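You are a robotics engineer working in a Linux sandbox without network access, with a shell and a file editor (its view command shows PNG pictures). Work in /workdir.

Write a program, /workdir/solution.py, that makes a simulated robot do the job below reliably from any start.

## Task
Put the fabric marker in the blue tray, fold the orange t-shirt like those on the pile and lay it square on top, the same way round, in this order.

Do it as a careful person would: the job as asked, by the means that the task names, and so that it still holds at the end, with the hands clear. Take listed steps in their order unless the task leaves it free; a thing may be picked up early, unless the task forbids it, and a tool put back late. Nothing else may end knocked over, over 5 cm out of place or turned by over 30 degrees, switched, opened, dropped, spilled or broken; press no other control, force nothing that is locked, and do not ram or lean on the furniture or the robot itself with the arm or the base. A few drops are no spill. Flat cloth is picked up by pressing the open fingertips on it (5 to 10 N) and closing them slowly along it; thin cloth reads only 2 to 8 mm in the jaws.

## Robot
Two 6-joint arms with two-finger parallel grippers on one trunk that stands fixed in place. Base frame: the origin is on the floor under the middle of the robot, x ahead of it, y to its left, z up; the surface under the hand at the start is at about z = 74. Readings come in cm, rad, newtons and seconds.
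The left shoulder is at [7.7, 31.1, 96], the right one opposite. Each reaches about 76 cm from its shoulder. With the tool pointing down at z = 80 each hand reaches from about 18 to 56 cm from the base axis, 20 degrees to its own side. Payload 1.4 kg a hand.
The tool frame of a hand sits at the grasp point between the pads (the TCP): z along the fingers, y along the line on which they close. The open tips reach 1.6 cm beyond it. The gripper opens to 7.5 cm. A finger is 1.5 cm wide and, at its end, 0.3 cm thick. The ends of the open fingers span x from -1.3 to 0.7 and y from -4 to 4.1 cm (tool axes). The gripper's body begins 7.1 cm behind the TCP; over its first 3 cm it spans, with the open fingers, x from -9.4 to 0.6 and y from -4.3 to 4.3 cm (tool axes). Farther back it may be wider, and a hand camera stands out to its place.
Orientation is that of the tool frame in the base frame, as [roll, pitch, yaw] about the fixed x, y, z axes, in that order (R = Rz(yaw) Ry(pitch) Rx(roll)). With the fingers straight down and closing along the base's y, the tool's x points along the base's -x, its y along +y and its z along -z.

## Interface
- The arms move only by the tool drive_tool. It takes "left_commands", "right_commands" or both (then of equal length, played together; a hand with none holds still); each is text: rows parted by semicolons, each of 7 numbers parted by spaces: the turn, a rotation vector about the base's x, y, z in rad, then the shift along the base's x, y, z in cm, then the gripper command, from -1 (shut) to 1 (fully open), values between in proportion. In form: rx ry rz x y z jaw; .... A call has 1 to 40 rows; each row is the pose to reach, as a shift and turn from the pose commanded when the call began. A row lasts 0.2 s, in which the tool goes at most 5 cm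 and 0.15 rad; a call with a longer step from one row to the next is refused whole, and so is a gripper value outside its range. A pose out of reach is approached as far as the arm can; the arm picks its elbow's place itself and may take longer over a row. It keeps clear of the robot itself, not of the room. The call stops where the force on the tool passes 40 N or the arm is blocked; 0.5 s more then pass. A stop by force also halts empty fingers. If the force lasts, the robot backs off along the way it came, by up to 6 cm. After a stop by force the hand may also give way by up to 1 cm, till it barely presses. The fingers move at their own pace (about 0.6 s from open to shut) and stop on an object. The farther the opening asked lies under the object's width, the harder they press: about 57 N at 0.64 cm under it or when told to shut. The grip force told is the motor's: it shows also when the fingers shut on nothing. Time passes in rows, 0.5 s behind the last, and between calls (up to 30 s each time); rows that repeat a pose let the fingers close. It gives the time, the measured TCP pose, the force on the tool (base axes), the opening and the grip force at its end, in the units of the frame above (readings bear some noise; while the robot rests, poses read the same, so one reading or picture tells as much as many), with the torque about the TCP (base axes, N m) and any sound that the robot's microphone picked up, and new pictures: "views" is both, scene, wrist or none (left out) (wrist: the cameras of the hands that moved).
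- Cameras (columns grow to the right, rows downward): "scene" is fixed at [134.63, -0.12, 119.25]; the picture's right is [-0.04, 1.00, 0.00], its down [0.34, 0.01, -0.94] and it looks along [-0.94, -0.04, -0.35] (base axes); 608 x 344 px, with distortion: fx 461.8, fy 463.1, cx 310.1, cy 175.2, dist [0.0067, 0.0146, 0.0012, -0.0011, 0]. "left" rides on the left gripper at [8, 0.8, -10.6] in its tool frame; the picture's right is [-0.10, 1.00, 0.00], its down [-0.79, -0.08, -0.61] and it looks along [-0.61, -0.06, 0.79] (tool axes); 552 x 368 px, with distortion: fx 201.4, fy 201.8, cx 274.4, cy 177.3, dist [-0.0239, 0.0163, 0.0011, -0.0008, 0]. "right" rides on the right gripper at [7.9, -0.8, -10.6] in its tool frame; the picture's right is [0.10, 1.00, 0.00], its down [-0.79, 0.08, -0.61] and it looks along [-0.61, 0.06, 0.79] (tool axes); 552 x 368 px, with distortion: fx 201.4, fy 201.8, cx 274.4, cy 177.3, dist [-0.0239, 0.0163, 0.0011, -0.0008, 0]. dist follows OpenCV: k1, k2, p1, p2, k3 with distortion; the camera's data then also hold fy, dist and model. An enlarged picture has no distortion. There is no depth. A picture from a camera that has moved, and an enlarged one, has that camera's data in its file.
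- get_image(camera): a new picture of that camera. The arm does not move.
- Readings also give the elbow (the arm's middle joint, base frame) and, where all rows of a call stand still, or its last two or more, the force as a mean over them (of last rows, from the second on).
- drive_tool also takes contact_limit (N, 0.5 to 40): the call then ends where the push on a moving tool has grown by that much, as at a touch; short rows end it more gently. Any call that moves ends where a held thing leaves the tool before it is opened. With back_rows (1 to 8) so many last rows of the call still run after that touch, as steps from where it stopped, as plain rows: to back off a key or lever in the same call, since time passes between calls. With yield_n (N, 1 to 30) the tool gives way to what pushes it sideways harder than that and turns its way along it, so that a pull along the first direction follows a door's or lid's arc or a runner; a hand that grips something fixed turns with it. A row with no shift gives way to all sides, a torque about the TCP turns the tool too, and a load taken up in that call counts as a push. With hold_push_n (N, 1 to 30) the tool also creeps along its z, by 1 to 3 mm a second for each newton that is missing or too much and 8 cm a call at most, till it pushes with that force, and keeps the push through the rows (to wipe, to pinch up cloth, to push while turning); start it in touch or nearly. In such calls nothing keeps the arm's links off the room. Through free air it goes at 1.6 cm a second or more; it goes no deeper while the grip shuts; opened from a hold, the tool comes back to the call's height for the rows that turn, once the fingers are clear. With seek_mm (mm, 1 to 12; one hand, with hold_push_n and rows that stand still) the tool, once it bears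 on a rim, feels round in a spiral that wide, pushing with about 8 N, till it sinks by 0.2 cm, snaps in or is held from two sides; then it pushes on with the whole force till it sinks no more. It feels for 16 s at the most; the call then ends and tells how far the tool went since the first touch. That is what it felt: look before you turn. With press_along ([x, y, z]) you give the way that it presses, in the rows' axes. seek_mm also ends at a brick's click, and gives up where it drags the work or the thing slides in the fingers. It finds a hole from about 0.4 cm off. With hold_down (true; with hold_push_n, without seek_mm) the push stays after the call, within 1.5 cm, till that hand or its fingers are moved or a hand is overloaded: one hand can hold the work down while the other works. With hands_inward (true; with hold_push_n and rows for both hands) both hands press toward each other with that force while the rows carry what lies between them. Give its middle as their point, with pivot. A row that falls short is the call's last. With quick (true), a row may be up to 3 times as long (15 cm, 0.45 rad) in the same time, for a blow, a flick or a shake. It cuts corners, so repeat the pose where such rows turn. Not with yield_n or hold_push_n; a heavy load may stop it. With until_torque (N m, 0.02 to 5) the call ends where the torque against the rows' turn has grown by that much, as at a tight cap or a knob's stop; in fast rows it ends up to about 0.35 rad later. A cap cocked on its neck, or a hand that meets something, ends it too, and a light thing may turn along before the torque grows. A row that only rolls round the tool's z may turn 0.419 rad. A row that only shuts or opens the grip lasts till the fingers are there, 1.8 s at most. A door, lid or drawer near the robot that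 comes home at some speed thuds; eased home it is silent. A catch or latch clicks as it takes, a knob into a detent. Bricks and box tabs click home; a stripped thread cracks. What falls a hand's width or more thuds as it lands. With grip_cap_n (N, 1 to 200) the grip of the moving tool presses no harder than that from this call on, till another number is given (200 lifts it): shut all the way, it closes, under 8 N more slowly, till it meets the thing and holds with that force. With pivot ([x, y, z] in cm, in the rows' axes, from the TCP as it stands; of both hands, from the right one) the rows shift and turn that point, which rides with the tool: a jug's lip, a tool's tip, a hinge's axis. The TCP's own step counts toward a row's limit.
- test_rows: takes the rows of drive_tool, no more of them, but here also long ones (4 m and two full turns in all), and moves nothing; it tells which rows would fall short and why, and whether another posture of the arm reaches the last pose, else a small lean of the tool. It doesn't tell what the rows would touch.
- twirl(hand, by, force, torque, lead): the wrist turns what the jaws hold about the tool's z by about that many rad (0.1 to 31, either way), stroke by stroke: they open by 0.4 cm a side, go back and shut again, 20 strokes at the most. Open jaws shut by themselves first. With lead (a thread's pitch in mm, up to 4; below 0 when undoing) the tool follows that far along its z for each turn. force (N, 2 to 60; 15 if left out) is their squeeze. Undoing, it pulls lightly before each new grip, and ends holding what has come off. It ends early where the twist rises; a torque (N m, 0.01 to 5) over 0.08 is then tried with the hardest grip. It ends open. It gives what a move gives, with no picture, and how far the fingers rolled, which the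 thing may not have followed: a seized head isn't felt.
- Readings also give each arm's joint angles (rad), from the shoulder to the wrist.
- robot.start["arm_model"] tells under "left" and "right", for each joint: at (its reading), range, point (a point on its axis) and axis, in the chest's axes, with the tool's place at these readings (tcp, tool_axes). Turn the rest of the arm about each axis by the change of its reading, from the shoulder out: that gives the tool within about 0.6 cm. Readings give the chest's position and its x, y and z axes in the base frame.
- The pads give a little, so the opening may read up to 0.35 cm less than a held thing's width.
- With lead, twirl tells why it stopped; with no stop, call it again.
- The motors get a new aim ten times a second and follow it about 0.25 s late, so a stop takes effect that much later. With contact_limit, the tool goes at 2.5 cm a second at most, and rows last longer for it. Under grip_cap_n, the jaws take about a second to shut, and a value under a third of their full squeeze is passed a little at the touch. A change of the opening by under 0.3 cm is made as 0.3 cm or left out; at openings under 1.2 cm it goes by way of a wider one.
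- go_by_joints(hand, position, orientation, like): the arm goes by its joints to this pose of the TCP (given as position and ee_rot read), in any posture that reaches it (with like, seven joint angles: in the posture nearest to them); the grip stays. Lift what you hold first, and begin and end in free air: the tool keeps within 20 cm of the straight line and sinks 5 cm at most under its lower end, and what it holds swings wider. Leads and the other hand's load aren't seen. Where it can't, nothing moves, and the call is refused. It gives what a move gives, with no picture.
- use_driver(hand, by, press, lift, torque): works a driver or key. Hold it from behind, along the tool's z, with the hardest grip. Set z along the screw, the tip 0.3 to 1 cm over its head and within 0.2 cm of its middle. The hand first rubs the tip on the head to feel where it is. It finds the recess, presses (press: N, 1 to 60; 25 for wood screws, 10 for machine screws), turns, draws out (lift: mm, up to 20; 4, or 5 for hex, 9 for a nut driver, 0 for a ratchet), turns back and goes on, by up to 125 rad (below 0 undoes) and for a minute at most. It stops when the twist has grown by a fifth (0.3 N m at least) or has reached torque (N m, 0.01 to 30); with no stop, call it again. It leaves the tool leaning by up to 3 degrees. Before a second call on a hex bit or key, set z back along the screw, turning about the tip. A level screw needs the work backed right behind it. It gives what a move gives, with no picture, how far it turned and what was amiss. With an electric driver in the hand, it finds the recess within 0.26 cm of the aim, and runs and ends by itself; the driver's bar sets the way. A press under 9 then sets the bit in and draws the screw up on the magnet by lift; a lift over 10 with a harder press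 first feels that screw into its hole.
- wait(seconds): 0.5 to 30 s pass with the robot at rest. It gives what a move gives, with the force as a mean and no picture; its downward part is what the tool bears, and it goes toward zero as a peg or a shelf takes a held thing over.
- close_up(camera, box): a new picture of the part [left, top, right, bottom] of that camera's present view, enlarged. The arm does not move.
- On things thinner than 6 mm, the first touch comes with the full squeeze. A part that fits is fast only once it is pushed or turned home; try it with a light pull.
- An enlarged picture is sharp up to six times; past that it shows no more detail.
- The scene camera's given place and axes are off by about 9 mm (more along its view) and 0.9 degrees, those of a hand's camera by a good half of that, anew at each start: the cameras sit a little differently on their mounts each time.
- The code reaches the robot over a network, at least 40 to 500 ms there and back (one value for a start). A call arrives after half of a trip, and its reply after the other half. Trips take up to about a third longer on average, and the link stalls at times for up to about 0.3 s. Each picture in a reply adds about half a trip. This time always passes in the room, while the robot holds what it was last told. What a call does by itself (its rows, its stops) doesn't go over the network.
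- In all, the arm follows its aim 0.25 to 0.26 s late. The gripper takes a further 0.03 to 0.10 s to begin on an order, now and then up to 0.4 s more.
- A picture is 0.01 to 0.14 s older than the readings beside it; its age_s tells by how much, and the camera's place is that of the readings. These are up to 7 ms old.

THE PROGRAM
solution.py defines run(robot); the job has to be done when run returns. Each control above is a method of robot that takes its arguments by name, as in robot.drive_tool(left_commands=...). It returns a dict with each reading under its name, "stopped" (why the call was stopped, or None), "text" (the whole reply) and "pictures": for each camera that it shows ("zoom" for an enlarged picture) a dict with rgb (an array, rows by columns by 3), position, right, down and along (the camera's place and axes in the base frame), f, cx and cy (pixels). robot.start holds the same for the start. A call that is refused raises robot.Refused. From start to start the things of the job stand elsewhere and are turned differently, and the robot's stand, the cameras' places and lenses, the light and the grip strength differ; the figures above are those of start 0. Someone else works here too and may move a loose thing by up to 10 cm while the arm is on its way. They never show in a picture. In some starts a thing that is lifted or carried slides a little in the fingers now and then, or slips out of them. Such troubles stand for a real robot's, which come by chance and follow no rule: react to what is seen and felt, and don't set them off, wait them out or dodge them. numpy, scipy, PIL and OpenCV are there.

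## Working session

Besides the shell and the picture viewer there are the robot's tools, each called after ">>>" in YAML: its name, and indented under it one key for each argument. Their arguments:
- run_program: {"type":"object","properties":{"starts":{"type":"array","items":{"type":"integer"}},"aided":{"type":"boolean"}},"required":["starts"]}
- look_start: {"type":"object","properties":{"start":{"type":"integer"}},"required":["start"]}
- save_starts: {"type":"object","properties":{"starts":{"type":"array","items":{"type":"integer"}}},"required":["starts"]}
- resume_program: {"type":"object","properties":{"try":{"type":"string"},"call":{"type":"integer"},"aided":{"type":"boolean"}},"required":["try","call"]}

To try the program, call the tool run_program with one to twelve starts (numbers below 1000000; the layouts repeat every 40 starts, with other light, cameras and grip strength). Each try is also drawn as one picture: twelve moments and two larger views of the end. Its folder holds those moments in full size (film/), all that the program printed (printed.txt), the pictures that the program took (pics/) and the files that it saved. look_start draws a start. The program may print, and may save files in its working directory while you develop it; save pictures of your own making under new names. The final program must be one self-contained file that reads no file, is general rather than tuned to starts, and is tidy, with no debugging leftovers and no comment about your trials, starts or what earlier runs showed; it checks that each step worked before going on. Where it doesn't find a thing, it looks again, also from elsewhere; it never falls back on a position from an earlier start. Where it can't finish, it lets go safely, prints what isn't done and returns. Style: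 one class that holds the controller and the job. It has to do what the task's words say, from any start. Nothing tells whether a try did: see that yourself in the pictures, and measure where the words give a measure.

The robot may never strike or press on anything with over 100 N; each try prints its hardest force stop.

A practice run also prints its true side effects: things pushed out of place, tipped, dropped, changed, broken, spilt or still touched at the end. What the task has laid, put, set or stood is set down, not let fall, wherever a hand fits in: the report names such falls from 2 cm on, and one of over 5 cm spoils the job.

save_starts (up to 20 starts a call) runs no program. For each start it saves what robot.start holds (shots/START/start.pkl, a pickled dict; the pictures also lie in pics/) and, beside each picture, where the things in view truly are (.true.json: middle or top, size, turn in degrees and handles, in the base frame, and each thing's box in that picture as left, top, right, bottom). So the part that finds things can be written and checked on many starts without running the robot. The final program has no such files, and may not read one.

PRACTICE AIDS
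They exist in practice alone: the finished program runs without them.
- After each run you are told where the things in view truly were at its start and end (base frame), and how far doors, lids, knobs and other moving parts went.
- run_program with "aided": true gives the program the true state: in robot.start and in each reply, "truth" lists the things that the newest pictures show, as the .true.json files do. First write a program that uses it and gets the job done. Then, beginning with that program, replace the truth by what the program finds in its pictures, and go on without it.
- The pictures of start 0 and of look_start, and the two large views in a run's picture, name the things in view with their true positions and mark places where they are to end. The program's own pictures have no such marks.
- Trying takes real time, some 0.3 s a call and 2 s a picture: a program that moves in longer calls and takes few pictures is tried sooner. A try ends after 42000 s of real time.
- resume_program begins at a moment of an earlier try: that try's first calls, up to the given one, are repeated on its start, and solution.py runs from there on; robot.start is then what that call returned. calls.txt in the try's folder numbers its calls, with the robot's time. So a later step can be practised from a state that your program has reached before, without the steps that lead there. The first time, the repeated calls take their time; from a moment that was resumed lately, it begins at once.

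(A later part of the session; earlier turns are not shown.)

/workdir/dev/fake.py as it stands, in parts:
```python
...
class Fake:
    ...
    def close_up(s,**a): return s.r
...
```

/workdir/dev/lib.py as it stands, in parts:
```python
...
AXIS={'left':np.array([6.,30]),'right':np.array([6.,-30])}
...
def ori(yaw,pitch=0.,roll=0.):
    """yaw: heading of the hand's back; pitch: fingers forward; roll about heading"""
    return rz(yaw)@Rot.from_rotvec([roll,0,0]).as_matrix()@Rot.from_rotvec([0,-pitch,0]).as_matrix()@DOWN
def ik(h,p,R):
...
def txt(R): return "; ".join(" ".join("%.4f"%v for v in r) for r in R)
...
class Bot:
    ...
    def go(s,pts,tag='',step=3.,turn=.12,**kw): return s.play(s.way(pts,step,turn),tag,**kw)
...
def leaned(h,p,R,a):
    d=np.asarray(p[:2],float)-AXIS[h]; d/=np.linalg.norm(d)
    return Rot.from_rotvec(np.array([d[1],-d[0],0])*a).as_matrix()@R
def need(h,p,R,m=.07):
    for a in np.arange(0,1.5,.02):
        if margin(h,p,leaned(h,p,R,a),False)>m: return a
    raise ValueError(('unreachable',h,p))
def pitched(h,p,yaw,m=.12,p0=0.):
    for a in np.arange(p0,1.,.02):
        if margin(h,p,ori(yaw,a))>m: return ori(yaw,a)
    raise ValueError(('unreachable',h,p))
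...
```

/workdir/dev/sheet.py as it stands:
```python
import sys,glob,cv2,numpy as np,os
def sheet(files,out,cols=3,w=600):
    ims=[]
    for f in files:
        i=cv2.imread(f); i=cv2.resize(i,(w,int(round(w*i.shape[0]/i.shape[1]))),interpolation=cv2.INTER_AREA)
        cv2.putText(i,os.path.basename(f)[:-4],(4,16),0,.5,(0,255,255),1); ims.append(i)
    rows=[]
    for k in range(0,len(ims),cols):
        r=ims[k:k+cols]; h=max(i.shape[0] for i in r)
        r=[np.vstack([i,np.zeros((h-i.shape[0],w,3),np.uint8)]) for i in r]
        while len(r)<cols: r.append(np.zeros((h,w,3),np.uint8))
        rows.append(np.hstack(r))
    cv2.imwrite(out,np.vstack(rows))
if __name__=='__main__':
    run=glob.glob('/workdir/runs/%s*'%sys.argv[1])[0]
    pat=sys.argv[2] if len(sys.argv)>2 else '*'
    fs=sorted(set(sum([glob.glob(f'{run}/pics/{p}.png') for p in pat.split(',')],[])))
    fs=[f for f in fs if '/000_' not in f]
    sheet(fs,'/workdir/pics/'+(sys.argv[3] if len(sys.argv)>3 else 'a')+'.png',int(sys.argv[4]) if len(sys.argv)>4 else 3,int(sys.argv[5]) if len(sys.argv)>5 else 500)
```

>>> run_program:
  starts: [0,4,7,18]
  aided: true

```text
start 0: the program ran to its end; ended at 41 s after 16 calls; force stops 0; side effects: none; picture: runs/007_start0/film.png
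truly, at the start (base frame, cm): fabric marker middle [50.5, 30.7, 74.8], turned 8.0 degrees; blue tray top [63.6, -37.5, 74.4], turned -72.0 degrees; orange t-shirt middle [42.8, 1.0, 74.2], its own corners (two of the hem, then the upper outer ends) [[18.5, 16.0, 74.2], [20.9, -17.2, 74.2], [56.0, -23.3, 74.3], [52.5, 27.0, 74.3]], the middle of its top edge [63.1, 2.5, 74.2], 100% lying open; folded orange t-shirt middle [30.0, -32.4, 79.2], turned -89.0 degrees; folded orange t-shirt middle [30.1, -32.3, 77.1], turned -88.0 degrees; folded orange t-shirt middle [30.6, -33.0, 75.0], turned -90.0 degrees
truly, at the end (base frame, cm): fabric marker middle [50.5, 30.7, 74.8], turned 8.0 degrees; blue tray top [63.6, -37.5, 74.4], turned -72.0 degrees; orange t-shirt middle [26.3, 3.5, 75.7], its own corners (two of the hem, then the upper outer ends) [[18.5, 5.8, 76.1], [22.0, 2.2, 76.4], [28.0, -10.7, 74.2], [20.1, 7.1, 74.1]], the middle of its top edge [33.0, 14.9, 74.2], 27% lying open; folded orange t-shirt middle [30.0, -32.4, 79.2], turned -89.0 degrees; folded orange t-shirt middle [30.1, -32.3, 77.1], turned -88.0 degrees; folded orange t-shirt middle [30.6, -33.0, 75.0], turned -90.0 degrees; blue tray middle [63.6, -37.5, 75.5], turned -72.0 degrees
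, -22.9, 74.2], [53.0, 26.1, 74.2]], 'lies_open': 1.0, 'neck': [62.6, 2.3, 74.2]}
up t=23.3 real=323 | l p=[61.04 11.85 79.75] dp=[-0.69  0.14 -3.02] F=[ 3.7 -0.4  0.2] w=0.00 g=26 | r p=[20.59  8.91 80.17] dp=[-0.36 -0.82 -3.13] F=[ 0.  -0.4 -1.4] w=0.30 g=53
     shirt {'centre': [41.5, 1.6, 74.5], 'top_z': 79.1, 'own_corners': [[17.5, 12.6, 74.2], [19.2, -15.5, 74.2], [54.3, -22.7, 74.2], [50.8, 26.9, 74.2]], 'lies_open': 1.0, 'neck': [61.8, 3.0, 74.2]}
lift t=24.8 real=357 | l p=[60.97 12.11 79.95] dp=[ -0.54   1.55 -32.05] F=[-0.2  0.6 -1.2] w=0.00 g=26 | r p=[20.59  8.92 80.17] dp=[ -1.52   1.17 -31.83] F=[ 0.3  0.1 -0.3] w=0.30 g=53 [right hand out of reach, approached as far as the arm can: row 1 (row 1: the arm would meet the other arm; short by 1.5 cm and 0.017 rad)]
     shirt {'centre': [41.5, 1.6, 74.5], 'top_z': 79.2, 'own_corners': [[17.5, 12.6, 74.2], [19.2, -15.5, 74.2], [54.3, -22.7, 74.2], [50.8, 26.9, 74.2]], 'lies_open': 1.0, 'neck': [61.8, 3.0, 74.2]}
stage1 t=30.2 real=456 | l p=[63.32 -8.51 94.56] dp=[0.41 0.54 1.66] F=[-4.1  2.5 -1.2] w=0.00 g=26 | r p=[ 23.36 -11.4   93.7 ] dp=[-0.15  0.47  0.8 ] F=[ 1.9  0.8 -0.1] w=0.30 g=52
     shirt {'centre': [26.0, 0.9, 77.9], 'top_z': 93.1, 'own_corners': [[20.3, -10.0, 87.1], [22.1, 0.7, 76.6], [28.5, -11.2, 74.1], [20.3, 6.3, 74.1]], 'lies_open': 0.27, 'neck': [32.7, 14.6, 74.2]}
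stage2 t=34.3 real=537 | l p=[61.87 11.88 78.27] dp=[ 0.45 -0.02  1.67] F=[-0.2  0.3 -0.5] w=0.00 g=27 | r p=[22.31  8.98 78.02] dp=[ 0.29 -0.11  1.42] F=[-1.9 -4.   1. ] w=0.30 g=53
     shirt {'centre': [26.3, 3.8, 75.6], 'top_z': 80.5, 'own_corners': [[18.7, 6.3, 76.2], [22.1, 2.6, 76.4], [28.0, -10.7, 74.2], [20.1, 7.2, 74.1]], 'lies_open': 0.27, 'neck': [33.0, 14.9, 74.2]}
release t=37.3 real=596 | l p=[61.14 14.99 85.51] dp=[-0.06  0.09 -0.09] F=[-0.8  0.3 -1.3] w=2.51 g=0 | r p=[22.16 12.19 85.89] dp=[0.36 0.11 0.29] F=[0.6 1.9 1.2] w=2.48 g=0
     shirt {'centre': [26.3, 3.5, 75.7], 'top_z': 80.4, 'own_corners': [[18.5, 5.8, 76.1], [22.0, 2.2, 76.4], [28.0, -10.7, 74.2], [20.1, 7.1, 74.1]], 'lies_open': 0.27, 'neck': [33.0, 14.9, 74.2]}
away t=39.8 real=603 | l p=[36.85 24.05 99.11] dp=[0.85 0.05 1.11] F=[ 1.3 -0.6 -0.3] w=7.49 g=0 | r p=[ 36.01 -15.8   98.31] dp=[0.01 0.2  0.31] F=[-0.6  0.  -1.5] w=7.49 g=0
     shirt {'centre': [26.3, 3.5, 75.7], 'top_z': 80.4, 'own_corners': [[18.5, 5.8, 76.1], [22.0, 2.2, 76.4], [28.0, -10.7, 74.2], [20.1, 7.1, 74.1]], 'lies_open': 0.27, 'neck': [33.0, 14.9, 74.2]}

start 4: the program ran to its end; ended at 31 s after 16 calls; force stops 0; side effects: none; picture: runs/007_start4/film.png
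truly, at the start (base frame, cm): fabric marker middle [40.2, 27.3, 74.8], turned -10.0 degrees; blue tray top [61.3, -39.5, 74.4], turned -55.0 degrees; orange t-shirt middle [42.8, 1.0, 74.2], its own corners (two of the hem, then the upper outer ends) [[18.5, 16.0, 74.2], [20.9, -17.2, 74.2], [56.0, -23.3, 74.3], [52.5, 27.0, 74.3]], the middle of its top edge [63.1, 2.5, 74.2], 100% lying open; folded orange t-shirt middle [29.1, -36.6, 79.2], turned -90.0 degrees; folded orange t-shirt middle [29.2, -36.5, 77.1], turned -89.0 degrees; folded orange t-shirt middle [29.6, -37.3, 75.0], turned -91.0 degrees
truly, at the end (base frame, cm): fabric marker middle [40.2, 27.3, 74.8], turned -10.0 degrees; blue tray top [61.3, -39.5, 74.4], turned -55.0 degrees; orange t-shirt middle [24.5, 2.9, 76.0], its own corners (two of the hem, then the upper outer ends) [[20.9, -1.0, 81.6], [14.8, 5.4, 74.0], [30.0, -8.9, 75.0], [19.8, 9.3, 74.4]], the middle of its top edge [37.5, 13.4, 74.4], 35% lying open; folded orange t-shirt middle [29.1, -36.6, 79.2], turned -90.0 degrees; folded orange t-shirt middle [29.2, -36.5, 77.1], turned -89.0 degrees; folded orange t-shirt middle [29.6, -37.3, 75.0], turned -91.0 degrees; blue tray middle [61.3, -39.5, 75.5], turned -55.0 degrees
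: [42.0, 1.4, 74.4], 'top_z': 78.2, 'own_corners': [[17.9, 13.6, 75.3], [19.9, -15.7, 74.5], [55.0, -22.8, 74.3], [51.3, 27.1, 74.2]], 'lies_open': 1.0, 'neck': [62.2, 2.9, 74.2]}
lift t=18.1 real=235 | l p=[61.33 11.9  80.75] dp=[ -0.18   1.34 -31.25] F=[ 4.4 -1.3  0.2] w=0.00 g=43 | r p=[20.81  8.82 79.71] dp=[ -1.3    1.07 -32.29] F=[-0.9 -0.7 -0.9] w=0.15 g=45 [right hand out of reach, approached as far as the arm can: row 1 (row 1: the arm would meet the other arm; short by 1.3 cm and 0.017 rad)]
     shirt {'centre': [42.0, 1.4, 74.4], 'top_z': 78.3, 'own_corners': [[17.9, 13.6, 75.3], [19.9, -15.7, 74.5], [55.0, -22.8, 74.3], [51.3, 27.1, 74.2]], 'lies_open': 1.0, 'neck': [62.2, 2.9, 74.2]}
stage1 t=23.2 real=316 | l p=[63.4  -8.65 93.04] dp=[0.49 0.4  0.14] F=[ 3.7 -2.8  0. ] w=0.00 g=42 | r p=[ 23.09 -11.09  93.66] dp=[-0.42  0.78  0.76] F=[1.2 1.4 0.4] w=0.15 g=44
     shirt {'centre': [24.8, 2.2, 77.3], 'top_z': 92.4, 'own_corners': [[20.2, -8.3, 86.8], [14.8, 5.7, 76.4], [30.0, -8.9, 75.0], [19.8, 9.3, 74.4]], 'lies_open': 0.35, 'neck': [37.5, 13.4, 74.4]}
stage2 t=26.1 real=367 | l p=[62.47  6.61 82.14] dp=[ 1.05 -5.29  5.54] F=[-2.3  0.7  0.6] w=0.00 g=42 | r p=[22.55  3.74 82.46] dp=[ 0.53 -5.35  5.86] F=[-0.5 -2.5  0.4] w=0.15 g=45 [right hand out of reach, approached as far as the arm can: row 9 (row 9: the arm would meet the other arm; short by 0.5 cm and 0.0 rad)]
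     shirt {'centre': [24.4, 3.0, 76.1], 'top_z': 82.8, 'own_corners': [[19.4, 0.6, 80.7], [14.8, 5.4, 73.9], [30.0, -8.9, 75.0], [19.8, 9.3, 74.4]], 'lies_open': 0.35, 'neck': [37.5, 13.4, 74.4]}
release t=28.4 real=405 | l p=[62.07  7.29 81.92] dp=[-0.19 -2.31 -9.22] F=[ 2.1 -1.6 -0.1] w=2.51 g=0 | r p=[22.5   3.88 82.86] dp=[ 0.16 -2.85 -8.6 ] F=[-1.3 -2.2  0.6] w=2.46 g=0 [right hand out of reach, approached as far as the arm can: row 3 (row 3: the arm would meet the other arm; short by 1.3 cm and 0.0 rad)]
     shirt {'centre': [24.4, 2.9, 76.0], 'top_z': 82.9, 'own_corners': [[19.5, 0.6, 81.0], [14.8, 5.4, 74.0], [30.0, -8.9, 75.0], [19.8, 9.3, 74.4]], 'lies_open': 0.35, 'neck': [37.5, 13.4, 74.4]}
away t=30.8 real=445 | l p=[36.53 23.98 99.29] dp=[ 0.53 -0.02  1.29] F=[ 1.7 -0.8  1.5] w=7.50 g=0 | r p=[ 35.8  -16.03  96.91] dp=[-0.2  -0.03 -1.09] F=[-0.3  0.1 -0.2] w=7.48 g=0
     shirt {'centre': [24.5, 2.9, 76.0], 'top_z': 81.9, 'own_corners': [[20.9, -1.0, 81.6], [14.8, 5.4, 74.0], [30.0, -8.9, 75.0], [19.8, 9.3, 74.4]], 'lies_open': 0.35, 'neck': [37.5, 13.4, 74.4]}

start 7: the program ran to its end; ended at 31 s after 16 calls; force stops 0; side effects: none; picture: runs/007_start7/film.png
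truly, at the start (base frame, cm): fabric marker middle [61.0, 31.8, 74.8], turned -33.0 degrees; blue tray top [53.6, -39.7, 74.4], turned -76.0 degrees; orange t-shirt middle [42.8, 1.0, 74.2], its own corners (two of the hem, then the upper outer ends) [[18.5, 16.0, 74.2], [20.9, -17.2, 74.2], [56.0, -23.3, 74.3], [52.5, 27.0, 74.3]], the middle of its top edge [63.1, 2.5, 74.2], 100% lying open; folded orange t-shirt middle [30.1, -36.8, 79.2], turned -92.0 degrees; folded orange t-shirt middle [30.0, -36.9, 77.1], turned -91.0 degrees; folded orange t-shirt middle [30.5, -37.7, 75.0], turned -94.0 degrees; blue tray middle [53.6, -39.7, 75.5], turned -76.0 degrees
truly, at the end (base frame, cm): fabric marker middle [61.0, 31.8, 74.8], turned -33.0 degrees; blue tray top [53.6, -39.7, 74.4], turned -76.0 degrees; orange t-shirt middle [42.5, 1.3, 74.2], its own corners (two of the hem, then the upper outer ends) [[17.7, 14.9, 74.2], [21.2, -17.4, 74.2], [56.5, -22.5, 74.2], [51.1, 27.4, 74.2]], the middle of its top edge [62.7, 3.5, 74.2], 100% lying open; folded orange t-shirt middle [30.1, -36.8, 79.2], turned -92.0 degrees; folded orange t-shirt middle [30.0, -36.9, 77.1], turned -91.0 degrees; folded orange t-shirt middle [30.5, -37.7, 75.0], turned -94.0 degrees; blue tray middle [53.6, -39.7, 75.5], turned -76.0 degrees
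neck': [62.7, 3.5, 74.2]}
lift t=17.2 real=179 | l p=[61.73 13.13 80.15] dp=[  0.46  -0.82 -31.85] F=[1.2 0.8 0.1] w=0.00 g=39 | r p=[20.86  8.22 79.33] dp=[ -1.01  -2.91 -32.67] F=[ 0.7 -1.1 -1.6] w=0.00 g=32 [right hand out of reach, approached as far as the arm can: row 1 (row 1: the arm would meet the other arm; short by 2.5 cm and 0.052 rad)]
     shirt {'centre': [42.5, 1.3, 74.2], 'top_z': 74.7, 'own_corners': [[17.7, 14.9, 74.2], [21.2, -17.4, 74.2], [56.5, -22.5, 74.2], [51.1, 27.4, 74.2]], 'lies_open': 1.0, 'neck': [62.7, 3.5, 74.2]}
stage1 t=19.4 real=189 | l p=[61.44 11.71 84.62] dp=[-1.66 23.35 -8.28] F=[ 4.3 -0.9 -0.8] w=0.00 g=40 | r p=[21.02  9.98 83.69] dp=[-2.68 24.43 -9.21] F=[-0.4  0.6  0.1] w=0.00 g=32 [right hand out of reach, approached as far as the arm can: row 1 (row 1: the arm would meet the other arm; short by 1.6 cm and 0.035 rad)]
     shirt {'centre': [42.5, 1.3, 74.2], 'top_z': 74.7, 'own_corners': [[17.7, 14.9, 74.2], [21.2, -17.4, 74.2], [56.5, -22.5, 74.2], [51.1, 27.4, 74.2]], 'lies_open': 1.0, 'neck': [62.7, 3.5, 74.2]}
stage2 t=24.6 real=204 | l p=[62.23  9.52 80.31] dp=[ 0.81 -2.38  3.71] F=[-5.1  2.2  0.1] w=0.00 g=39 | r p=[22.57  4.17 78.29] dp=[ 0.55 -4.92  1.69] F=[-0.7 -3.1 -0.6] w=0.00 g=32 [right hand out of reach, approached as far as the arm can: row 17 (row 17: the arm would meet the other arm; short by 2.4 cm and 0.017 rad)]
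     shirt {'centre': [42.5, 1.3, 74.2], 'top_z': 74.7, 'own_corners': [[17.7, 14.9, 74.2], [21.2, -17.4, 74.2], [56.5, -22.5, 74.2], [51.1, 27.4, 74.2]], 'lies_open': 1.0, 'neck': [62.7, 3.5, 74.2]}
release t=27.3 real=212 | l p=[61.96 10.67 81.04] dp=[-0.06 -1.84 -8.27] F=[-4.6  1.5 -0.4] w=2.50 g=0 | r p=[22.47  4.66 79.26] dp=[ 0.11 -2.5  -8.03] F=[-1.5 -5.2  0.4] w=2.50 g=0 [right hand out of reach, approached as far as the arm can: row 3 (row 3: the arm would meet the other arm; short by 0.3 cm and 0.0 rad)]
     shirt {'centre': [42.5, 1.3, 74.2], 'top_z': 74.7, 'own_corners': [[17.7, 14.9, 74.2], [21.2, -17.4, 74.2], [56.5, -22.5, 74.2], [51.1, 27.4, 74.2]], 'lies_open': 1.0, 'neck': [62.7, 3.5, 74.2]}
away t=29.8 real=220 | l p=[36.03 22.85 97.5 ] dp=[ 0.03 -1.15 -0.5 ] F=[ 1.7 -0.5 -0.3] w=7.50 g=0 | r p=[ 35.64 -14.99  98.14] dp=[-0.36  1.01  0.14] F=[-1.1  0.3 -0.8] w=7.46 g=0
     shirt {'centre': [42.5, 1.3, 74.2], 'top_z': 74.7, 'own_corners': [[17.7, 14.9, 74.2], [21.2, -17.4, 74.2], [56.5, -22.5, 74.2], [51.1, 27.4, 74.2]], 'lies_open': 1.0, 'neck': [62.7, 3.5, 74.2]}

start 18: the program ran to its end; ended at 29 s after 16 calls; force stops 0; side effects: none; picture: runs/007_start18/film.png
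truly, at the start (base frame, cm): fabric marker middle [39.5, 29.2, 74.8], turned -51.0 degrees; blue tray top [56.6, -39.5, 74.4], turned -100.0 degrees; orange t-shirt middle [42.8, 1.0, 74.2], its own corners (two of the hem, then the upper outer ends) [[18.5, 16.0, 74.2], [20.9, -17.2, 74.2], [56.0, -23.3, 74.3], [52.5, 27.0, 74.3]], the middle of its top edge [63.1, 2.5, 74.2], 100% lying open; folded orange t-shirt middle [31.7, -35.9, 79.2], turned -85.0 degrees; folded orange t-shirt middle [31.7, -35.4, 77.1], turned -83.0 degrees; folded orange t-shirt middle [32.4, -36.1, 75.0], turned -86.0 degrees; blue tray middle [56.6, -39.5, 75.5], turned -100.0 degrees
truly, at the end (base frame, cm): fabric marker middle [39.5, 29.2, 74.8], turned -51.0 degrees; blue tray top [56.6, -39.5, 74.4], turned -100.0 degrees; orange t-shirt middle [42.8, 1.0, 74.2], its own corners (two of the hem, then the upper outer ends) [[18.5, 16.0, 74.2], [20.9, -17.2, 74.2], [56.0, -23.3, 74.3], [52.5, 27.0, 74.3]], the middle of its top edge [63.1, 2.5, 74.2], 100% lying open; folded orange t-shirt middle [31.7, -35.9, 79.2], turned -85.0 degrees; folded orange t-shirt middle [31.7, -35.4, 77.1], turned -83.0 degrees; folded orange t-shirt middle [32.4, -36.1, 75.0], turned -86.0 degrees; blue tray middle [56.6, -39.5, 75.5], turned -100.0 degrees
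lies_open': 1.0, 'neck': [63.1, 2.5, 74.2]}
lift t=14.2 real=42 | l p=[23.3  -6.75 82.13] dp=[  0.03   1.77 -29.87] F=[0.3 0.8 1.5] w=0.00 g=42 | r p=[62.52 -7.2  84.78] dp=[ -0.15  -1.49 -27.22] F=[-1.8 -1.8  0.4] w=0.00 g=40 [left hand out of reach, approached as far as the arm can: row 1 (row 1: the arm would meet the other arm; short by 4.0 cm and 0.017 rad)] [right hand out of reach, approached as far as the arm can: row 1 (row 1: the arm would meet the other arm; short by 0.4 cm and 0.0 rad)]
     shirt {'centre': [42.8, 1.0, 74.2], 'top_z': 74.8, 'own_corners': [[18.5, 16.0, 74.2], [20.9, -17.2, 74.2], [56.0, -23.3, 74.3], [52.5, 27.0, 74.3]], 'lies_open': 1.0, 'neck': [63.1, 2.5, 74.2]}
stage1 t=19.8 real=61 | l p=[21.2  10.85 92.5 ] dp=[-0.67 -0.24 -0.4 ] F=[ 0.5 -1.5  0.9] w=0.00 g=42 | r p=[61.39 13.5  92.68] dp=[ 0.12 -0.41 -0.22] F=[-2.5 -2.4  0.5] w=0.00 g=41
     shirt {'centre': [42.8, 1.0, 74.2], 'top_z': 74.8, 'own_corners': [[18.5, 16.0, 74.2], [20.9, -17.2, 74.2], [56.0, -23.3, 74.3], [52.5, 27.0, 74.3]], 'lies_open': 1.0, 'neck': [63.1, 2.5, 74.2]}
stage2 t=22.9 real=72 | l p=[22.02  1.37 85.15] dp=[-1.35 11.23  8.55] F=[0.  1.7 0.3] w=0.00 g=42 | r p=[62.39  2.47 84.01] dp=[-0.38  9.52  7.41] F=[-3.3 -1.1  0.2] w=0.00 g=40 [left hand out of reach, approached as far as the arm can: row 7 (row 7: the arm would meet the other arm; short by 2.0 cm and 0.017 rad)]
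     shirt {'centre': [42.8, 1.0, 74.2], 'top_z': 74.8, 'own_corners': [[18.5, 16.0, 74.2], [20.9, -17.2, 74.2], [56.0, -23.3, 74.3], [52.5, 27.0, 74.3]], 'lies_open': 1.0, 'neck': [63.1, 2.5, 74.2]}
release t=25.6 real=80 | l p=[22.35  0.15 87.44] dp=[ 0.12  1.77 -6.71] F=[ 0.1  1.5 -1. ] w=2.51 g=0 | r p=[62.16  0.67 84.5 ] dp=[-0.44  1.19 -8.51] F=[ 1.3  0.2 -0.8] w=2.51 g=0 [left hand out of reach, approached as far as the arm can: row 4 (row 4: the arm would meet the other arm; short by 0.3 cm and 0.0 rad)]
     shirt {'centre': [42.8, 1.0, 74.2], 'top_z': 74.8, 'own_corners': [[18.5, 16.0, 74.2], [20.9, -17.2, 74.2], [56.0, -23.3, 74.3], [52.5, 27.0, 74.3]], 'lies_open': 1.0, 'neck': [63.1, 2.5, 74.2]}
away t=28.1 real=89 | l p=[35.8  23.76 97.45] dp=[-0.2  -0.24 -0.55] F=[-1.1 -0.5 -0.8] w=7.50 g=0 | r p=[ 36.4  -15.73  99.17] dp=[0.4  0.27 1.17] F=[-1.1 -0.5 -0.6] w=7.50 g=0
     shirt {'centre': [42.8, 1.0, 74.2], 'top_z': 74.8, 'own_corners': [[18.5, 16.0, 74.2], [20.9, -17.2, 74.2], [56.0, -23.3, 74.3], [52.5, 27.0, 74.3]], 'lies_open': 1.0, 'neck': [63.1, 2.5, 74.2]}
```

```bash
cd /workdir; for s in 0 4 7 18; do grep -E "^(near|above|pinch|up)" runs/007_start$s/printed.txt | cut -c1-330; done; python3 - <<'EOF'
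import sys;sys.path.insert(0,'dev')
from sheet import sheet
import glob
fs=[]
for s in (0,4,7):
    g=sorted(glob.glob(f'runs/007_start{s}/pics/*.png')); g=[f for f in g if '/000' not in f]
    fs+=[g[2],g[3],g[4]]
sheet(fs,'pics/a.png',3,600)
EOF
```

```text
near t=6.9 real=14 | r p=[21.17  9.01 84.37] dp=[ 0.17 -0.21  0.37] F=[-2.4 -3.3 -0.9] w=3.20 g=0
above t=8.3 real=20 | l p=[60.08 12.08 77.33] dp=[0.18 0.08 0.83] F=[-3.3  1.6 -0.2] w=3.20 g=0 | r p=[21.24  9.38 77.16] dp=[0.24 0.16 0.66] F=[-0.9 -0.2  0.3] w=3.20 g=0
pinch t=21.6 real=290 | l p=[61.73 11.71 75.77] dp=[ 1.83 -0.29 -0.73] F=[-0.2 -0.1  4. ] w=0.00 g=27 | r p=[20.95  9.73 76.3 ] dp=[-0.05  0.51 -0.2 ] F=[ 0.  -1.3  8.5] w=0.30 g=52 [left hand out of reach, approached as far as the arm can: row 8 (row 8: the arm is stretched; short by 0.0 cm and 0.0 rad)]
up t=23.3 real=323 | l p=[61.04 11.85 79.75] dp=[-0.69  0.14 -3.02] F=[ 3.7 -0.4  0.2] w=0.00 g=26 | r p=[20.59  8.91 80.17] dp=[-0.36 -0.82 -3.13] F=[ 0.  -0.4 -1.4] w=0.30 g=53
near t=6.4 real=17 | r p=[21.17  8.9  84.4 ] dp=[ 0.17 -0.32  0.4 ] F=[ 0.  -0.8 -0.2] w=3.19 g=0
above t=7.7 real=22 | l p=[60.23 12.05 77.17] dp=[0.33 0.05 0.67] F=[-3.2  1.4 -0.3] w=3.19 g=0 | r p=[21.36  9.5  77.32] dp=[0.36 0.28 0.82] F=[0.6 0.9 1.3] w=3.19 g=0
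pinch t=15.5 real=191 | l p=[61.2  11.86 75.94] dp=[ 1.3  -0.14 -0.56] F=[-0.7  0.4  3.5] w=0.00 g=42 | r p=[21.14  9.64 76.37] dp=[ 0.14  0.42 -0.13] F=[ 0.9 -1.3  8.8] w=0.15 g=44 [left hand out of reach, approached as far as the arm can: row 8 (row 8: the arm is stretched; short by 0.0 cm and 0.0 rad)]
up t=16.9 real=215 | l p=[60.61 12.04 79.83] dp=[-0.59  0.18 -3.11] F=[ 4.1 -1.5  0. ] w=0.00 g=43 | r p=[20.82  8.84 79.65] dp=[-0.32 -0.8  -3.72] F=[ 0.  -1.8 -0.9] w=0.15 g=44 [right hand out of reach, approached as far as the arm can: row 3 (row 3: the arm would meet the other arm; short by 0.4 cm and 0.0 rad)]
near t=7.3 real=18 | r p=[21.74  9.04 84.63] dp=[ 0.74 -0.18  0.63] F=[-2.1 -4.3  0.3] w=3.19 g=0
above t=8.7 real=32 | l p=[61.5  12.98 78.5 ] dp=[1.6  0.98 2.  ] F=[-3.7  1.4  5.2] w=3.20 g=0 | r p=[22.24  9.   77.43] dp=[ 1.24 -0.22  0.93] F=[ 0.1 -1.1 -0.3] w=3.19 g=0
pinch t=13.8 real=144 | l p=[60.8  13.4  76.44] dp=[ 0.9   1.4  -0.06] F=[-16.5   6.5   7.6] w=0.00 g=40 | r p=[21.28  8.86 75.38] dp=[ 0.28 -0.36 -1.12] F=[ 2.6 -0.9  9.1] w=0.00 g=32
up t=15.6 real=172 | l p=[60.23 13.54 80.71] dp=[-0.57  0.14 -2.73] F=[-7.   3.2 -0.5] w=0.00 g=39 | r p=[20.31  7.63 78.11] dp=[-0.97 -1.23 -4.27] F=[ 0.3 -2.2 -1.7] w=0.00 g=32 [right hand out of reach, approached as far as the arm can: row 3 (row 3: the arm would meet the other arm; short by 0.4 cm and 0.0 rad)]
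near t=6.8 real=15 | l p=[23.87 -5.64 85.67] dp=[1.48 4.49 1.67] F=[-1.8  2.3 -1.4] w=3.24 g=0 [left hand out of reach, approached as far as the arm can: row 9 (row 9: the arm would meet the other arm; short by 1.2 cm and 0.0 rad)]
above t=7.8 real=20 | l p=[23.2  -6.33 83.46] dp=[0.81 3.8  6.96] F=[-2.   2.5  0. ] w=3.24 g=0 | r p=[61.31 -6.86 84.6 ] dp=[0.02 0.49 8.1 ] F=[-3.9 -0.8  0.2] w=3.22 g=0 [right hand out of reach, approached as far as the arm can: row 1 (row 1: the arm would meet the other arm; short by 1.9 cm and 0.017 rad)]
pinch t=11.1 real=30 | l p=[23.32 -6.82 82.15] dp=[ 0.12 -0.49 -1.31] F=[ 1.6 -0.6  0.6] w=0.00 g=42 | r p=[62.2  -6.89 83.06] dp=[ 0.89 -0.03 -1.54] F=[-5.2 -2.2 -0.3] w=0.00 g=41
up t=12.6 real=34 | l p=[23.3  -6.77 82.16] dp=[-0.02  0.05 -6.99] F=[ 0.5 -0.1  0.1] w=0.00 g=42 | r p=[62.54 -6.75 85.69] dp=[ 0.34  0.14 -4.37] F=[-3.  -2.7 -0.1] w=0.00 g=40 [left hand out of reach, approached as far as the arm can: row 1 (row 1: the arm would meet the other arm; short by 2.1 cm and 0.0 rad)]
```

View /workdir/pics/a.png

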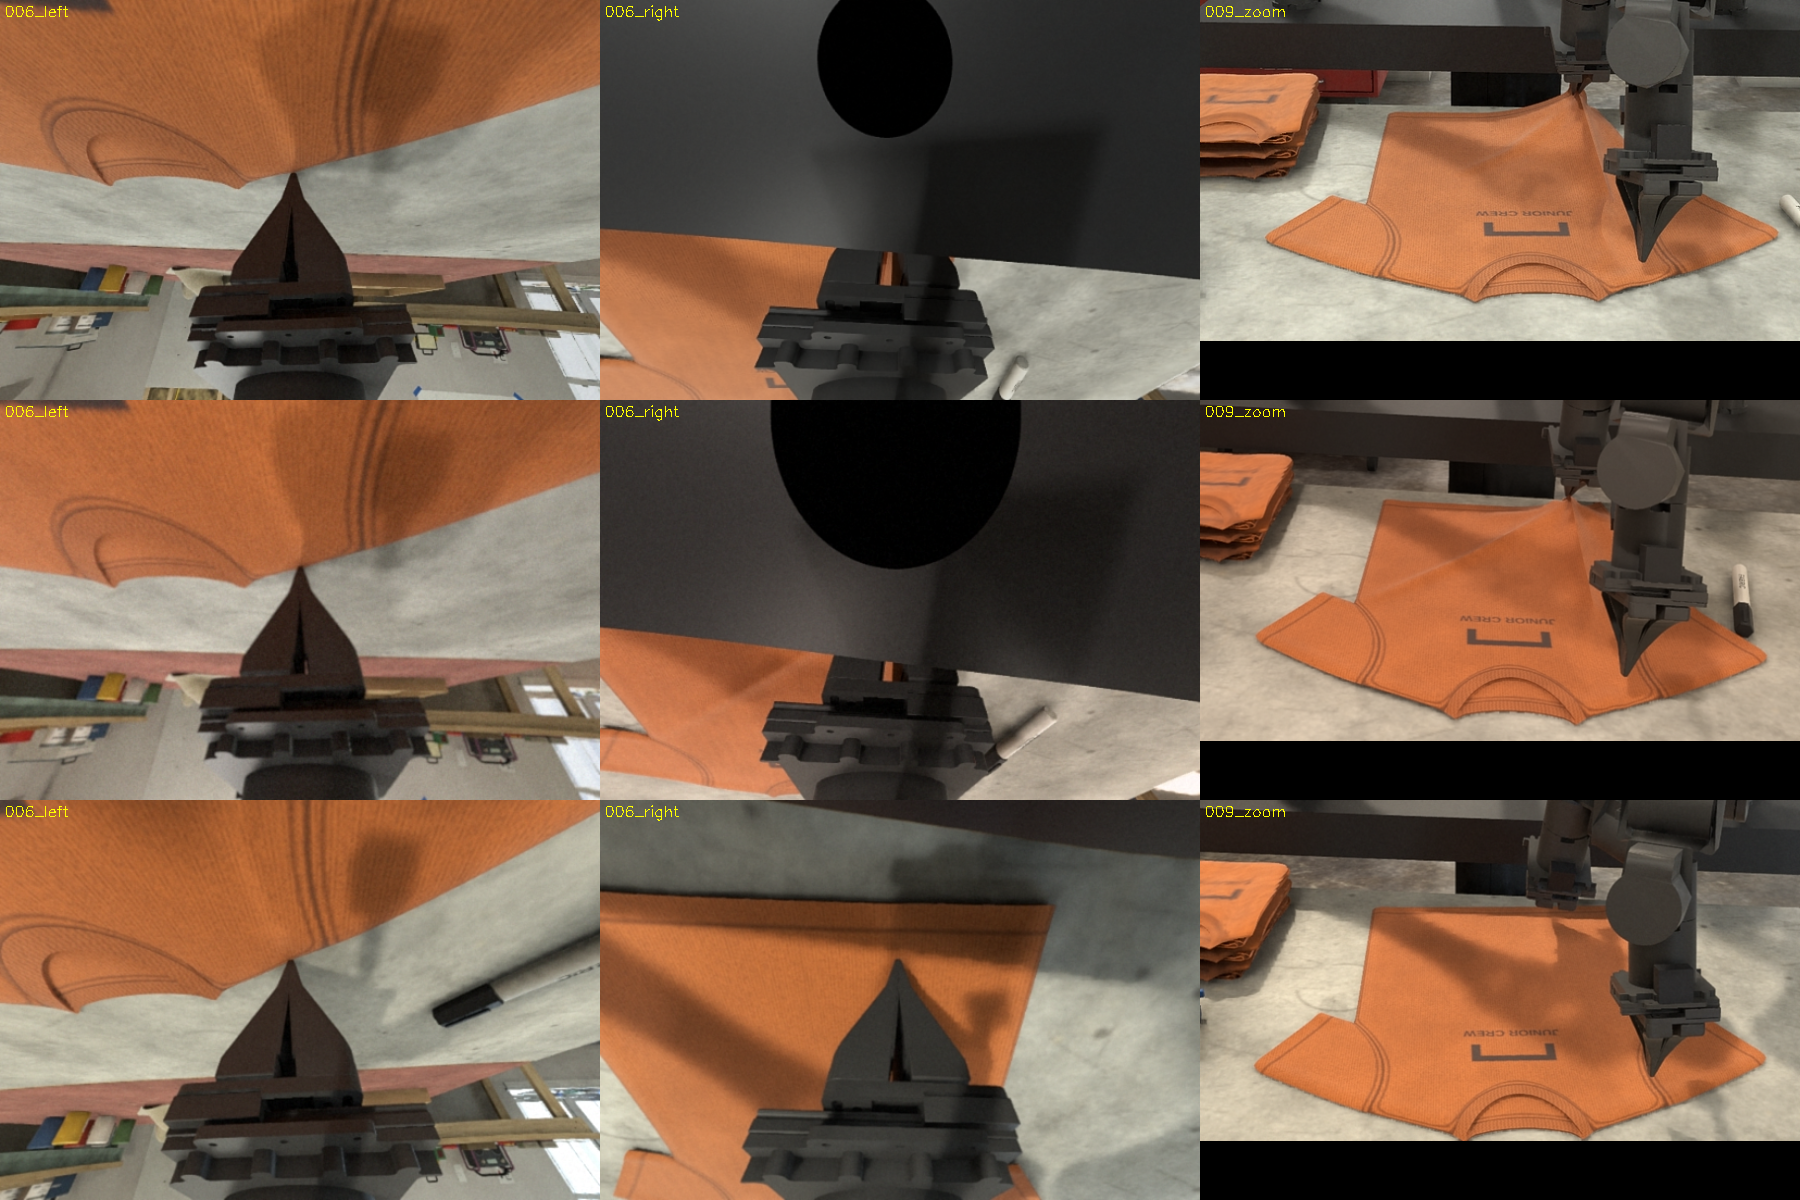

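```bash
cd /workdir; cat >> dev/lib.py <<'EOF'
import re
def probe(b,pts):
    a={}
    for h,v in pts.items():
        p0,R0=b.cmd[h]
        a[h+'_commands']=txt([[*Rot.from_matrix(R@R0.T).as_rotvec(),*(np.array(p)-p0),-1] for p,R in v])
    t=b.r.test_rows(**a)['text']
    m=re.findall(r'(\w+) hand would fall short.*?\(row (\d+): ([^;]*); short by ([\d.]+) cm',t)
    return [(h[0],int(r),w.replace('the arm would meet ',''),float(d)) for h,r,w,d in m] or t[:40]
EOF
cat > dev/e4.py <<'EOF'
def run(robot):
    b=Bot(robot); out=open('out.txt','w')
    b.go({'left':[([30,40,98],ori(0),0)],'right':[([32,-35,96],ori(0),0)]},'home',step=4)
    D=np.radians
    for y in (-12,-36,-44):
      for yaw,pitch in ((0,0),(90,0),(75,0),(-90,0),(-90,-20),(45,0)):
        o=[]
        for z in (75,78,82,84,86,89):
            R=ori(D(yaw),D(pitch)); r=probe(b,{'right':[([34,y,92],R),([34,y,z],R),([10,y,z],R)]})
            o.append('%d:%s'%(z,'ok' if isinstance(r,str) else '%.1f%s%s'%(10+r[0][3],r[0][2].split()[-1][:3],'' if r[0][1]==3 else '!')))
        print('right',y,yaw,pitch,' '.join(o),file=out)
    b.go({'right':[([25,-55,96],ori(-.5),0)]},'home',step=4)
    for y in (-20,-30):
      for yaw,pitch,roll in ((-90,35,0),(-90,45,0),(-75,40,0),(0,0,-35),(-60,40,0)):
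        o=[]
        for z in (82,84,86,89):
            R=ori(D(yaw),D(pitch),D(roll)); r=probe(b,{'left':[([30,0,95],R),([26,y,z],R),([10,y,z],R)]})
            o.append('%d:%s'%(z,'ok' if isinstance(r,str) else '%.1f%s%s'%(10+r[0][3],r[0][2].split()[-1][:3],'' if r[0][1]==3 else '!')))
        print('left',y,yaw,pitch,roll,' '.join(o),file=out)
    out.close()
    for box in ([130,0,330,200],[300,0,608,200]): robot.close_up(camera='scene',box=box)
EOF
cat dev/lib.py dev/e4.py > solution.py
```

```text
(no output)
```

>>> run_program:
  starts: [11]

```text
start 11: the program ran to its end; ended at 68 s after 152 calls; force stops 0; side effects: none; picture: runs/008_start11/film.png
truly, at the start (base frame, cm): fabric marker middle [40.9, 34.7, 74.8], turned -9.0 degrees; blue tray top [52.5, -34.7, 74.4], turned -92.0 degrees; orange t-shirt middle [42.8, 1.0, 74.2], its own corners (two of the hem, then the upper outer ends) [[18.5, 16.0, 74.2], [20.9, -17.2, 74.2], [56.0, -23.3, 74.3], [52.5, 27.0, 74.3]], the middle of its top edge [63.1, 2.5, 74.2], 100% lying open; folded orange t-shirt middle [31.5, -32.6, 79.2], turned -95.0 degrees; folded orange t-shirt middle [31.4, -33.0, 77.1], turned -94.0 degrees; folded orange t-shirt middle [31.9, -33.8, 75.0], turned -97.0 degrees; blue tray middle [52.5, -34.7, 75.5], turned -92.0 degrees
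truly, at the end (base frame, cm): fabric marker middle [40.9, 34.7, 74.8], turned -9.0 degrees; blue tray top [52.5, -34.7, 74.4], turned -92.0 degrees; orange t-shirt middle [42.8, 1.0, 74.2], its own corners (two of the hem, then the upper outer ends) [[18.5, 16.0, 74.2], [20.9, -17.2, 74.2], [56.0, -23.3, 74.3], [52.5, 27.0, 74.3]], the middle of its top edge [63.1, 2.5, 74.2], 100% lying open; folded orange t-shirt middle [31.5, -32.6, 79.2], turned -95.0 degrees; folded orange t-shirt middle [31.4, -33.0, 77.1], turned -94.0 degrees; folded orange t-shirt middle [31.9, -33.8, 75.0], turned -97.0 degrees; blue tray middle [52.5, -34.7, 75.5], turned -92.0 degrees
home t=2.0 real=6 | l p=[30.03 39.98 97.45] dp=[ 0.03 -0.02 -0.55] F=[-1.3 -0.7 -2.2] w=0.00 g=40 | r p=[ 31.89 -34.8   95.76] dp=[-0.11  0.2  -0.24] F=[-0.4  0.  -0.6] w=0.00 g=40
home t=49.5 real=131 | r p=[ 25.06 -54.84  96.3 ] dp=[0.06 0.16 0.3 ] F=[-1.9  1.8 -0.8] w=0.00 g=40
```

```bash
cd /workdir; d=$(ls -d runs/* | tail -1); cat $d/out.txt;  python3 dev/sheet.py $(basename $d) '*' a 2 800
```

```text
right -12 0 0 75:25.8bod 78:17.1bod 82:17.3bod 84:17.3bod 86:17.3bod 89:ok
right -12 90 0 75:20.7bod 78:20.5bod 82:17.7bod 84:16.8bod 86:16.4bod 89:ok
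right -12 75 0 75:19.9bod 78:19.9bod 82:17.9bod 84:17.1bod 86:16.7bod 89:ok
right -12 -90 0 75:31.4sho 78:30.5sho 82:30.5sho 84:30.5sho 86:30.5sho 89:31.4sho
right -12 -90 -20 75:22.2sho 78:22.0sho 82:22.1sho 84:22.1sho 86:22.1sho 89:21.7sho
right -12 45 0 75:23.0bod 78:19.5bod 82:18.2bod 84:17.6bod 86:17.1bod 89:ok
right -36 0 0 75:25.8bod 78:18.6bod 82:17.3bod 84:17.8bod 86:17.4bod 89:13.3bod
right -36 90 0 75:20.7bod 78:20.5bod 82:17.7bod 84:16.8bod 86:16.8bod 89:16.5bod
right -36 75 0 75:19.9bod 78:19.9bod 82:17.9bod 84:17.1bod 86:16.7bod 89:15.4bod
right -36 -90 0 75:20.7bod 78:20.5bod 82:17.7bod 84:16.8bod 86:16.4bod 89:13.5bod
right -36 -90 -20 75:20.7bod 78:20.5bod 82:18.4bod 84:17.5bod 86:16.5bod 89:11.7bod
right -36 45 0 75:23.0bod 78:19.5bod 82:18.0bod 84:17.6bod 86:17.2bod 89:14.4bod
right -44 0 0 75:17.3bod 78:17.1bod 82:17.0bod 84:16.9bod 86:ok 89:ok
right -44 90 0 75:23.3sho 78:23.1sho 82:23.4sho 84:23.4sho 86:23.4sho 89:23.9sho
right -44 75 0 75:19.9bod 78:19.9bod 82:17.4bod 84:16.7bod 86:16.3bod 89:15.3sho
right -44 -90 0 75:19.3bod 78:19.2bod 82:17.5bod 84:16.8bod 86:16.4bod 89:10.9bod
right -44 -90 -20 75:ok 78:ok 82:16.5bod 84:16.5bod 86:16.4bod 89:ok
right -44 45 0 75:19.2bod 78:19.5bod 82:18.0bod 84:16.9bod 86:16.3bod 89:ok
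left -20 -90 35 0 82:18.7bod 84:17.5bod 86:16.8bod 89:ok
left -20 -90 45 0 82:18.9bod 84:17.7bod 86:16.8bod 89:ok
left -20 -75 40 0 82:20.2bod 84:18.0bod 86:16.8bod 89:ok
left -20 0 0 -35 82:16.9bod 84:16.9bod 86:16.9bod 89:ok
left -20 -60 40 0 82:24.1bod 84:18.1bod 86:16.6bod 89:ok
left -30 -90 35 0 82:10.6str! 84:11.1str! 86:11.7str! 89:12.8str!
left -30 -90 45 0 82:18.9bod 84:17.8bod 86:16.9arm 89:16.5arm
left -30 -75 40 0 82:20.6bod 84:18.0bod 86:16.9arm 89:16.4arm
left -30 0 0 -35 82:17.3bod 84:17.3bod 86:17.3bod 89:13.0arm
left -30 -60 40 0 82:23.9bod 84:18.4bod 86:17.5arm 89:17.5arm
```

View /workdir/pics/a.png

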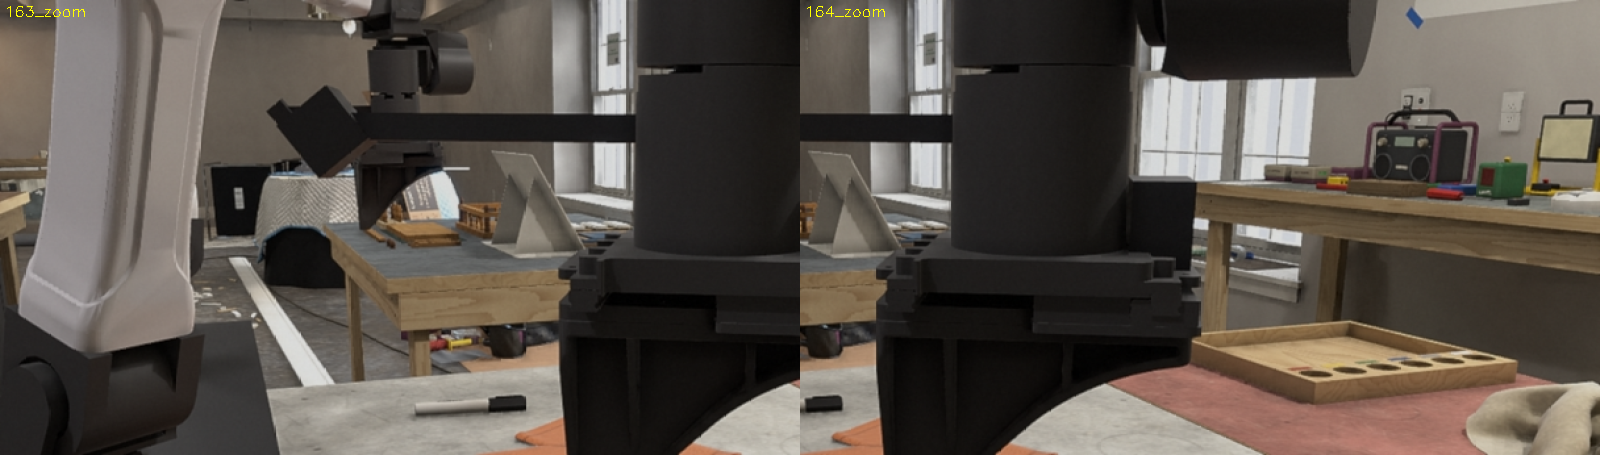

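```bash
cd /workdir; cat >> dev/lib.py <<'EOF'
def spheres(h,p,R):
    q=ik(h,p,R); p=np.asarray(p,float); u=np.array([np.cos(q[0]),np.sin(q[0]),0]); Z=np.array([0,0,1.])
    B=np.array([*AXIS[h],96.]); S=B+2*u; up=np.pi/2-q[1]; E=S+26.4*(np.cos(up)*u+np.sin(up)*Z)
    fo=up-q[2]; f=np.cos(fo)*u+np.sin(fo)*Z; g=-np.sin(fo)*u+np.cos(fo)*Z; J=E+24.5*f+6*g
    W=p-R@np.array([4.4,0,16.63]); dn=(W-J)/7.4; ax=np.cross(dn,np.cross(Z,u)); ax=ax*np.sign(ax@(u*(-dn[2])+Z*(dn@u)))
    out=[]
    def cap(a,b,r,n): out.extend([*(a+(b-a)*t),r] for t in np.linspace(0,1,n))
    cap(B-Z*9,B,4.5,3); cap(S,E,4,10); cap(E,E+6*g+4*f,4,3); cap(E+6*g+4*f,J,3.3,8); cap(J,W+ax*6,3.3,4); cap(W,W+ax*7,3.2,3)
    T=lambda x,y,z:p+R@np.array([x,y,z])
    cap(W,T(-4.4,0,-9),3.3,4)
    for x in (-.9,-4.4,-7.9): cap(T(x,-3.6,-8.3),T(x,3.6,-8.3),1.7,4)
    cap(T(0,0,1),T(-2,0,-6),1.5,3); cap(T(0,0,-11),T(8.5,0,-11),.8,5); cap(T(8.5,0,-11),T(9,0,-11.5),1.8,2)
    return np.array(out)
def clearance(L,R):
    a=spheres('left',*L[:2]); b=spheres('right',*R[:2])
    return (np.linalg.norm(a[:,None,:3]-b[None,:,:3],axis=2)-a[:,None,3]-b[None,:,3]).min()
EOF
cat > dev/t1.py <<'EOF'
import sys; sys.path.insert(0,'dev')
from lib import *
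D=np.radians
print('seen conflict',clearance(([61.3,11.9,83],ori(.07,.55)),([20.8,8.8,82],ori(.07,-.15))),'ok',clearance(([60,12,76.5],ori(.07,.45)),([21,9.2,76.5],ori(.07,-.15))))
print('seen conflict',clearance(([23.3,-6.8,83],ori(.07,-.15)),([62,-7,83],ori(.07,.6))))
th=.0713; eu=np.array([np.cos(th),np.sin(th),0]); ev=np.array([-eu[1],eu[0],0]); O=np.array([19.7,-.6,0]); Z=np.array([0,0,1.])
for uf in (39.5,41):
 for un,pn in ((2,-.15),(2,-.08),(3,-.08),(2.5,0)):
  F=O+eu*uf+ev*9.7; N=O+eu*un+ev*9.7
  for yawf in (th,-.33):
    Rf=pitched('left',F+Z*73,yawf,.05)
    print(uf,un,pn,yawf,'pitch',np.degrees(np.arccos(-Rf[2,2])).round(),[round(clearance((F+Z*z,leaned('left',F+Z*z,Rf,need('left',F+Z*z,Rf))),(N+Z*z,ori(th,pn))),1) for z in (73,76,80,84)])
EOF
python3 dev/t1.py
```

```text
seen conflict 4.6394698771591765 ok 5.612288602953586
seen conflict 4.234500672413056
39.5 2 -0.15 0.0713 pitch 16.0 [np.float64(4.2), np.float64(4.0), np.float64(2.9), np.float64(0.9)]
39.5 2 -0.15 -0.33 pitch 16.0 [np.float64(4.6), np.float64(3.6), np.float64(2.4), np.float64(1.5)]
39.5 2 -0.08 0.0713 pitch 16.0 [np.float64(4.3), np.float64(3.9), np.float64(2.6), np.float64(0.5)]
39.5 2 -0.08 -0.33 pitch 16.0 [np.float64(4.7), np.float64(3.4), np.float64(1.9), np.float64(1.0)]
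39.5 3 -0.08 0.0713 pitch 16.0 [np.float64(4.1), np.float64(3.9), np.float64(2.7), np.float64(0.4)]
39.5 3 -0.08 -0.33 pitch 16.0 [np.float64(4.5), np.float64(3.3), np.float64(2.0), np.float64(1.0)]
39.5 2.5 0 0.0713 pitch 16.0 [np.float64(4.2), np.float64(3.7), np.float64(2.0), np.float64(0.1)]
39.5 2.5 0 -0.33 pitch 16.0 [np.float64(4.6), np.float64(3.0), np.float64(1.4), np.float64(0.5)]
41 2 -0.15 0.0713 pitch 19.0 [np.float64(4.2), np.float64(4.0), np.float64(2.9), np.float64(0.9)]
41 2 -0.15 -0.33 pitch 19.0 [np.float64(4.9), np.float64(3.9), np.float64(2.7), np.float64(1.9)]
41 2 -0.08 0.0713 pitch 19.0 [np.float64(4.3), np.float64(3.9), np.float64(2.6), np.float64(0.5)]
41 2 -0.08 -0.33 pitch 19.0 [np.float64(5.0), np.float64(3.7), np.float64(2.2), np.float64(1.4)]
41 3 -0.08 0.0713 pitch 19.0 [np.float64(4.1), np.float64(3.9), np.float64(2.6), np.float64(0.4)]
41 3 -0.08 -0.33 pitch 19.0 [np.float64(4.8), np.float64(3.7), np.float64(2.4), np.float64(1.3)]
41 2.5 0 0.0713 pitch 19.0 [np.float64(4.1), np.float64(3.6), np.float64(2.0), np.float64(0.1)]
41 2.5 0 -0.33 pitch 19.0 [np.float64(4.9), np.float64(3.3), np.float64(1.7), np.float64(0.8)]
```

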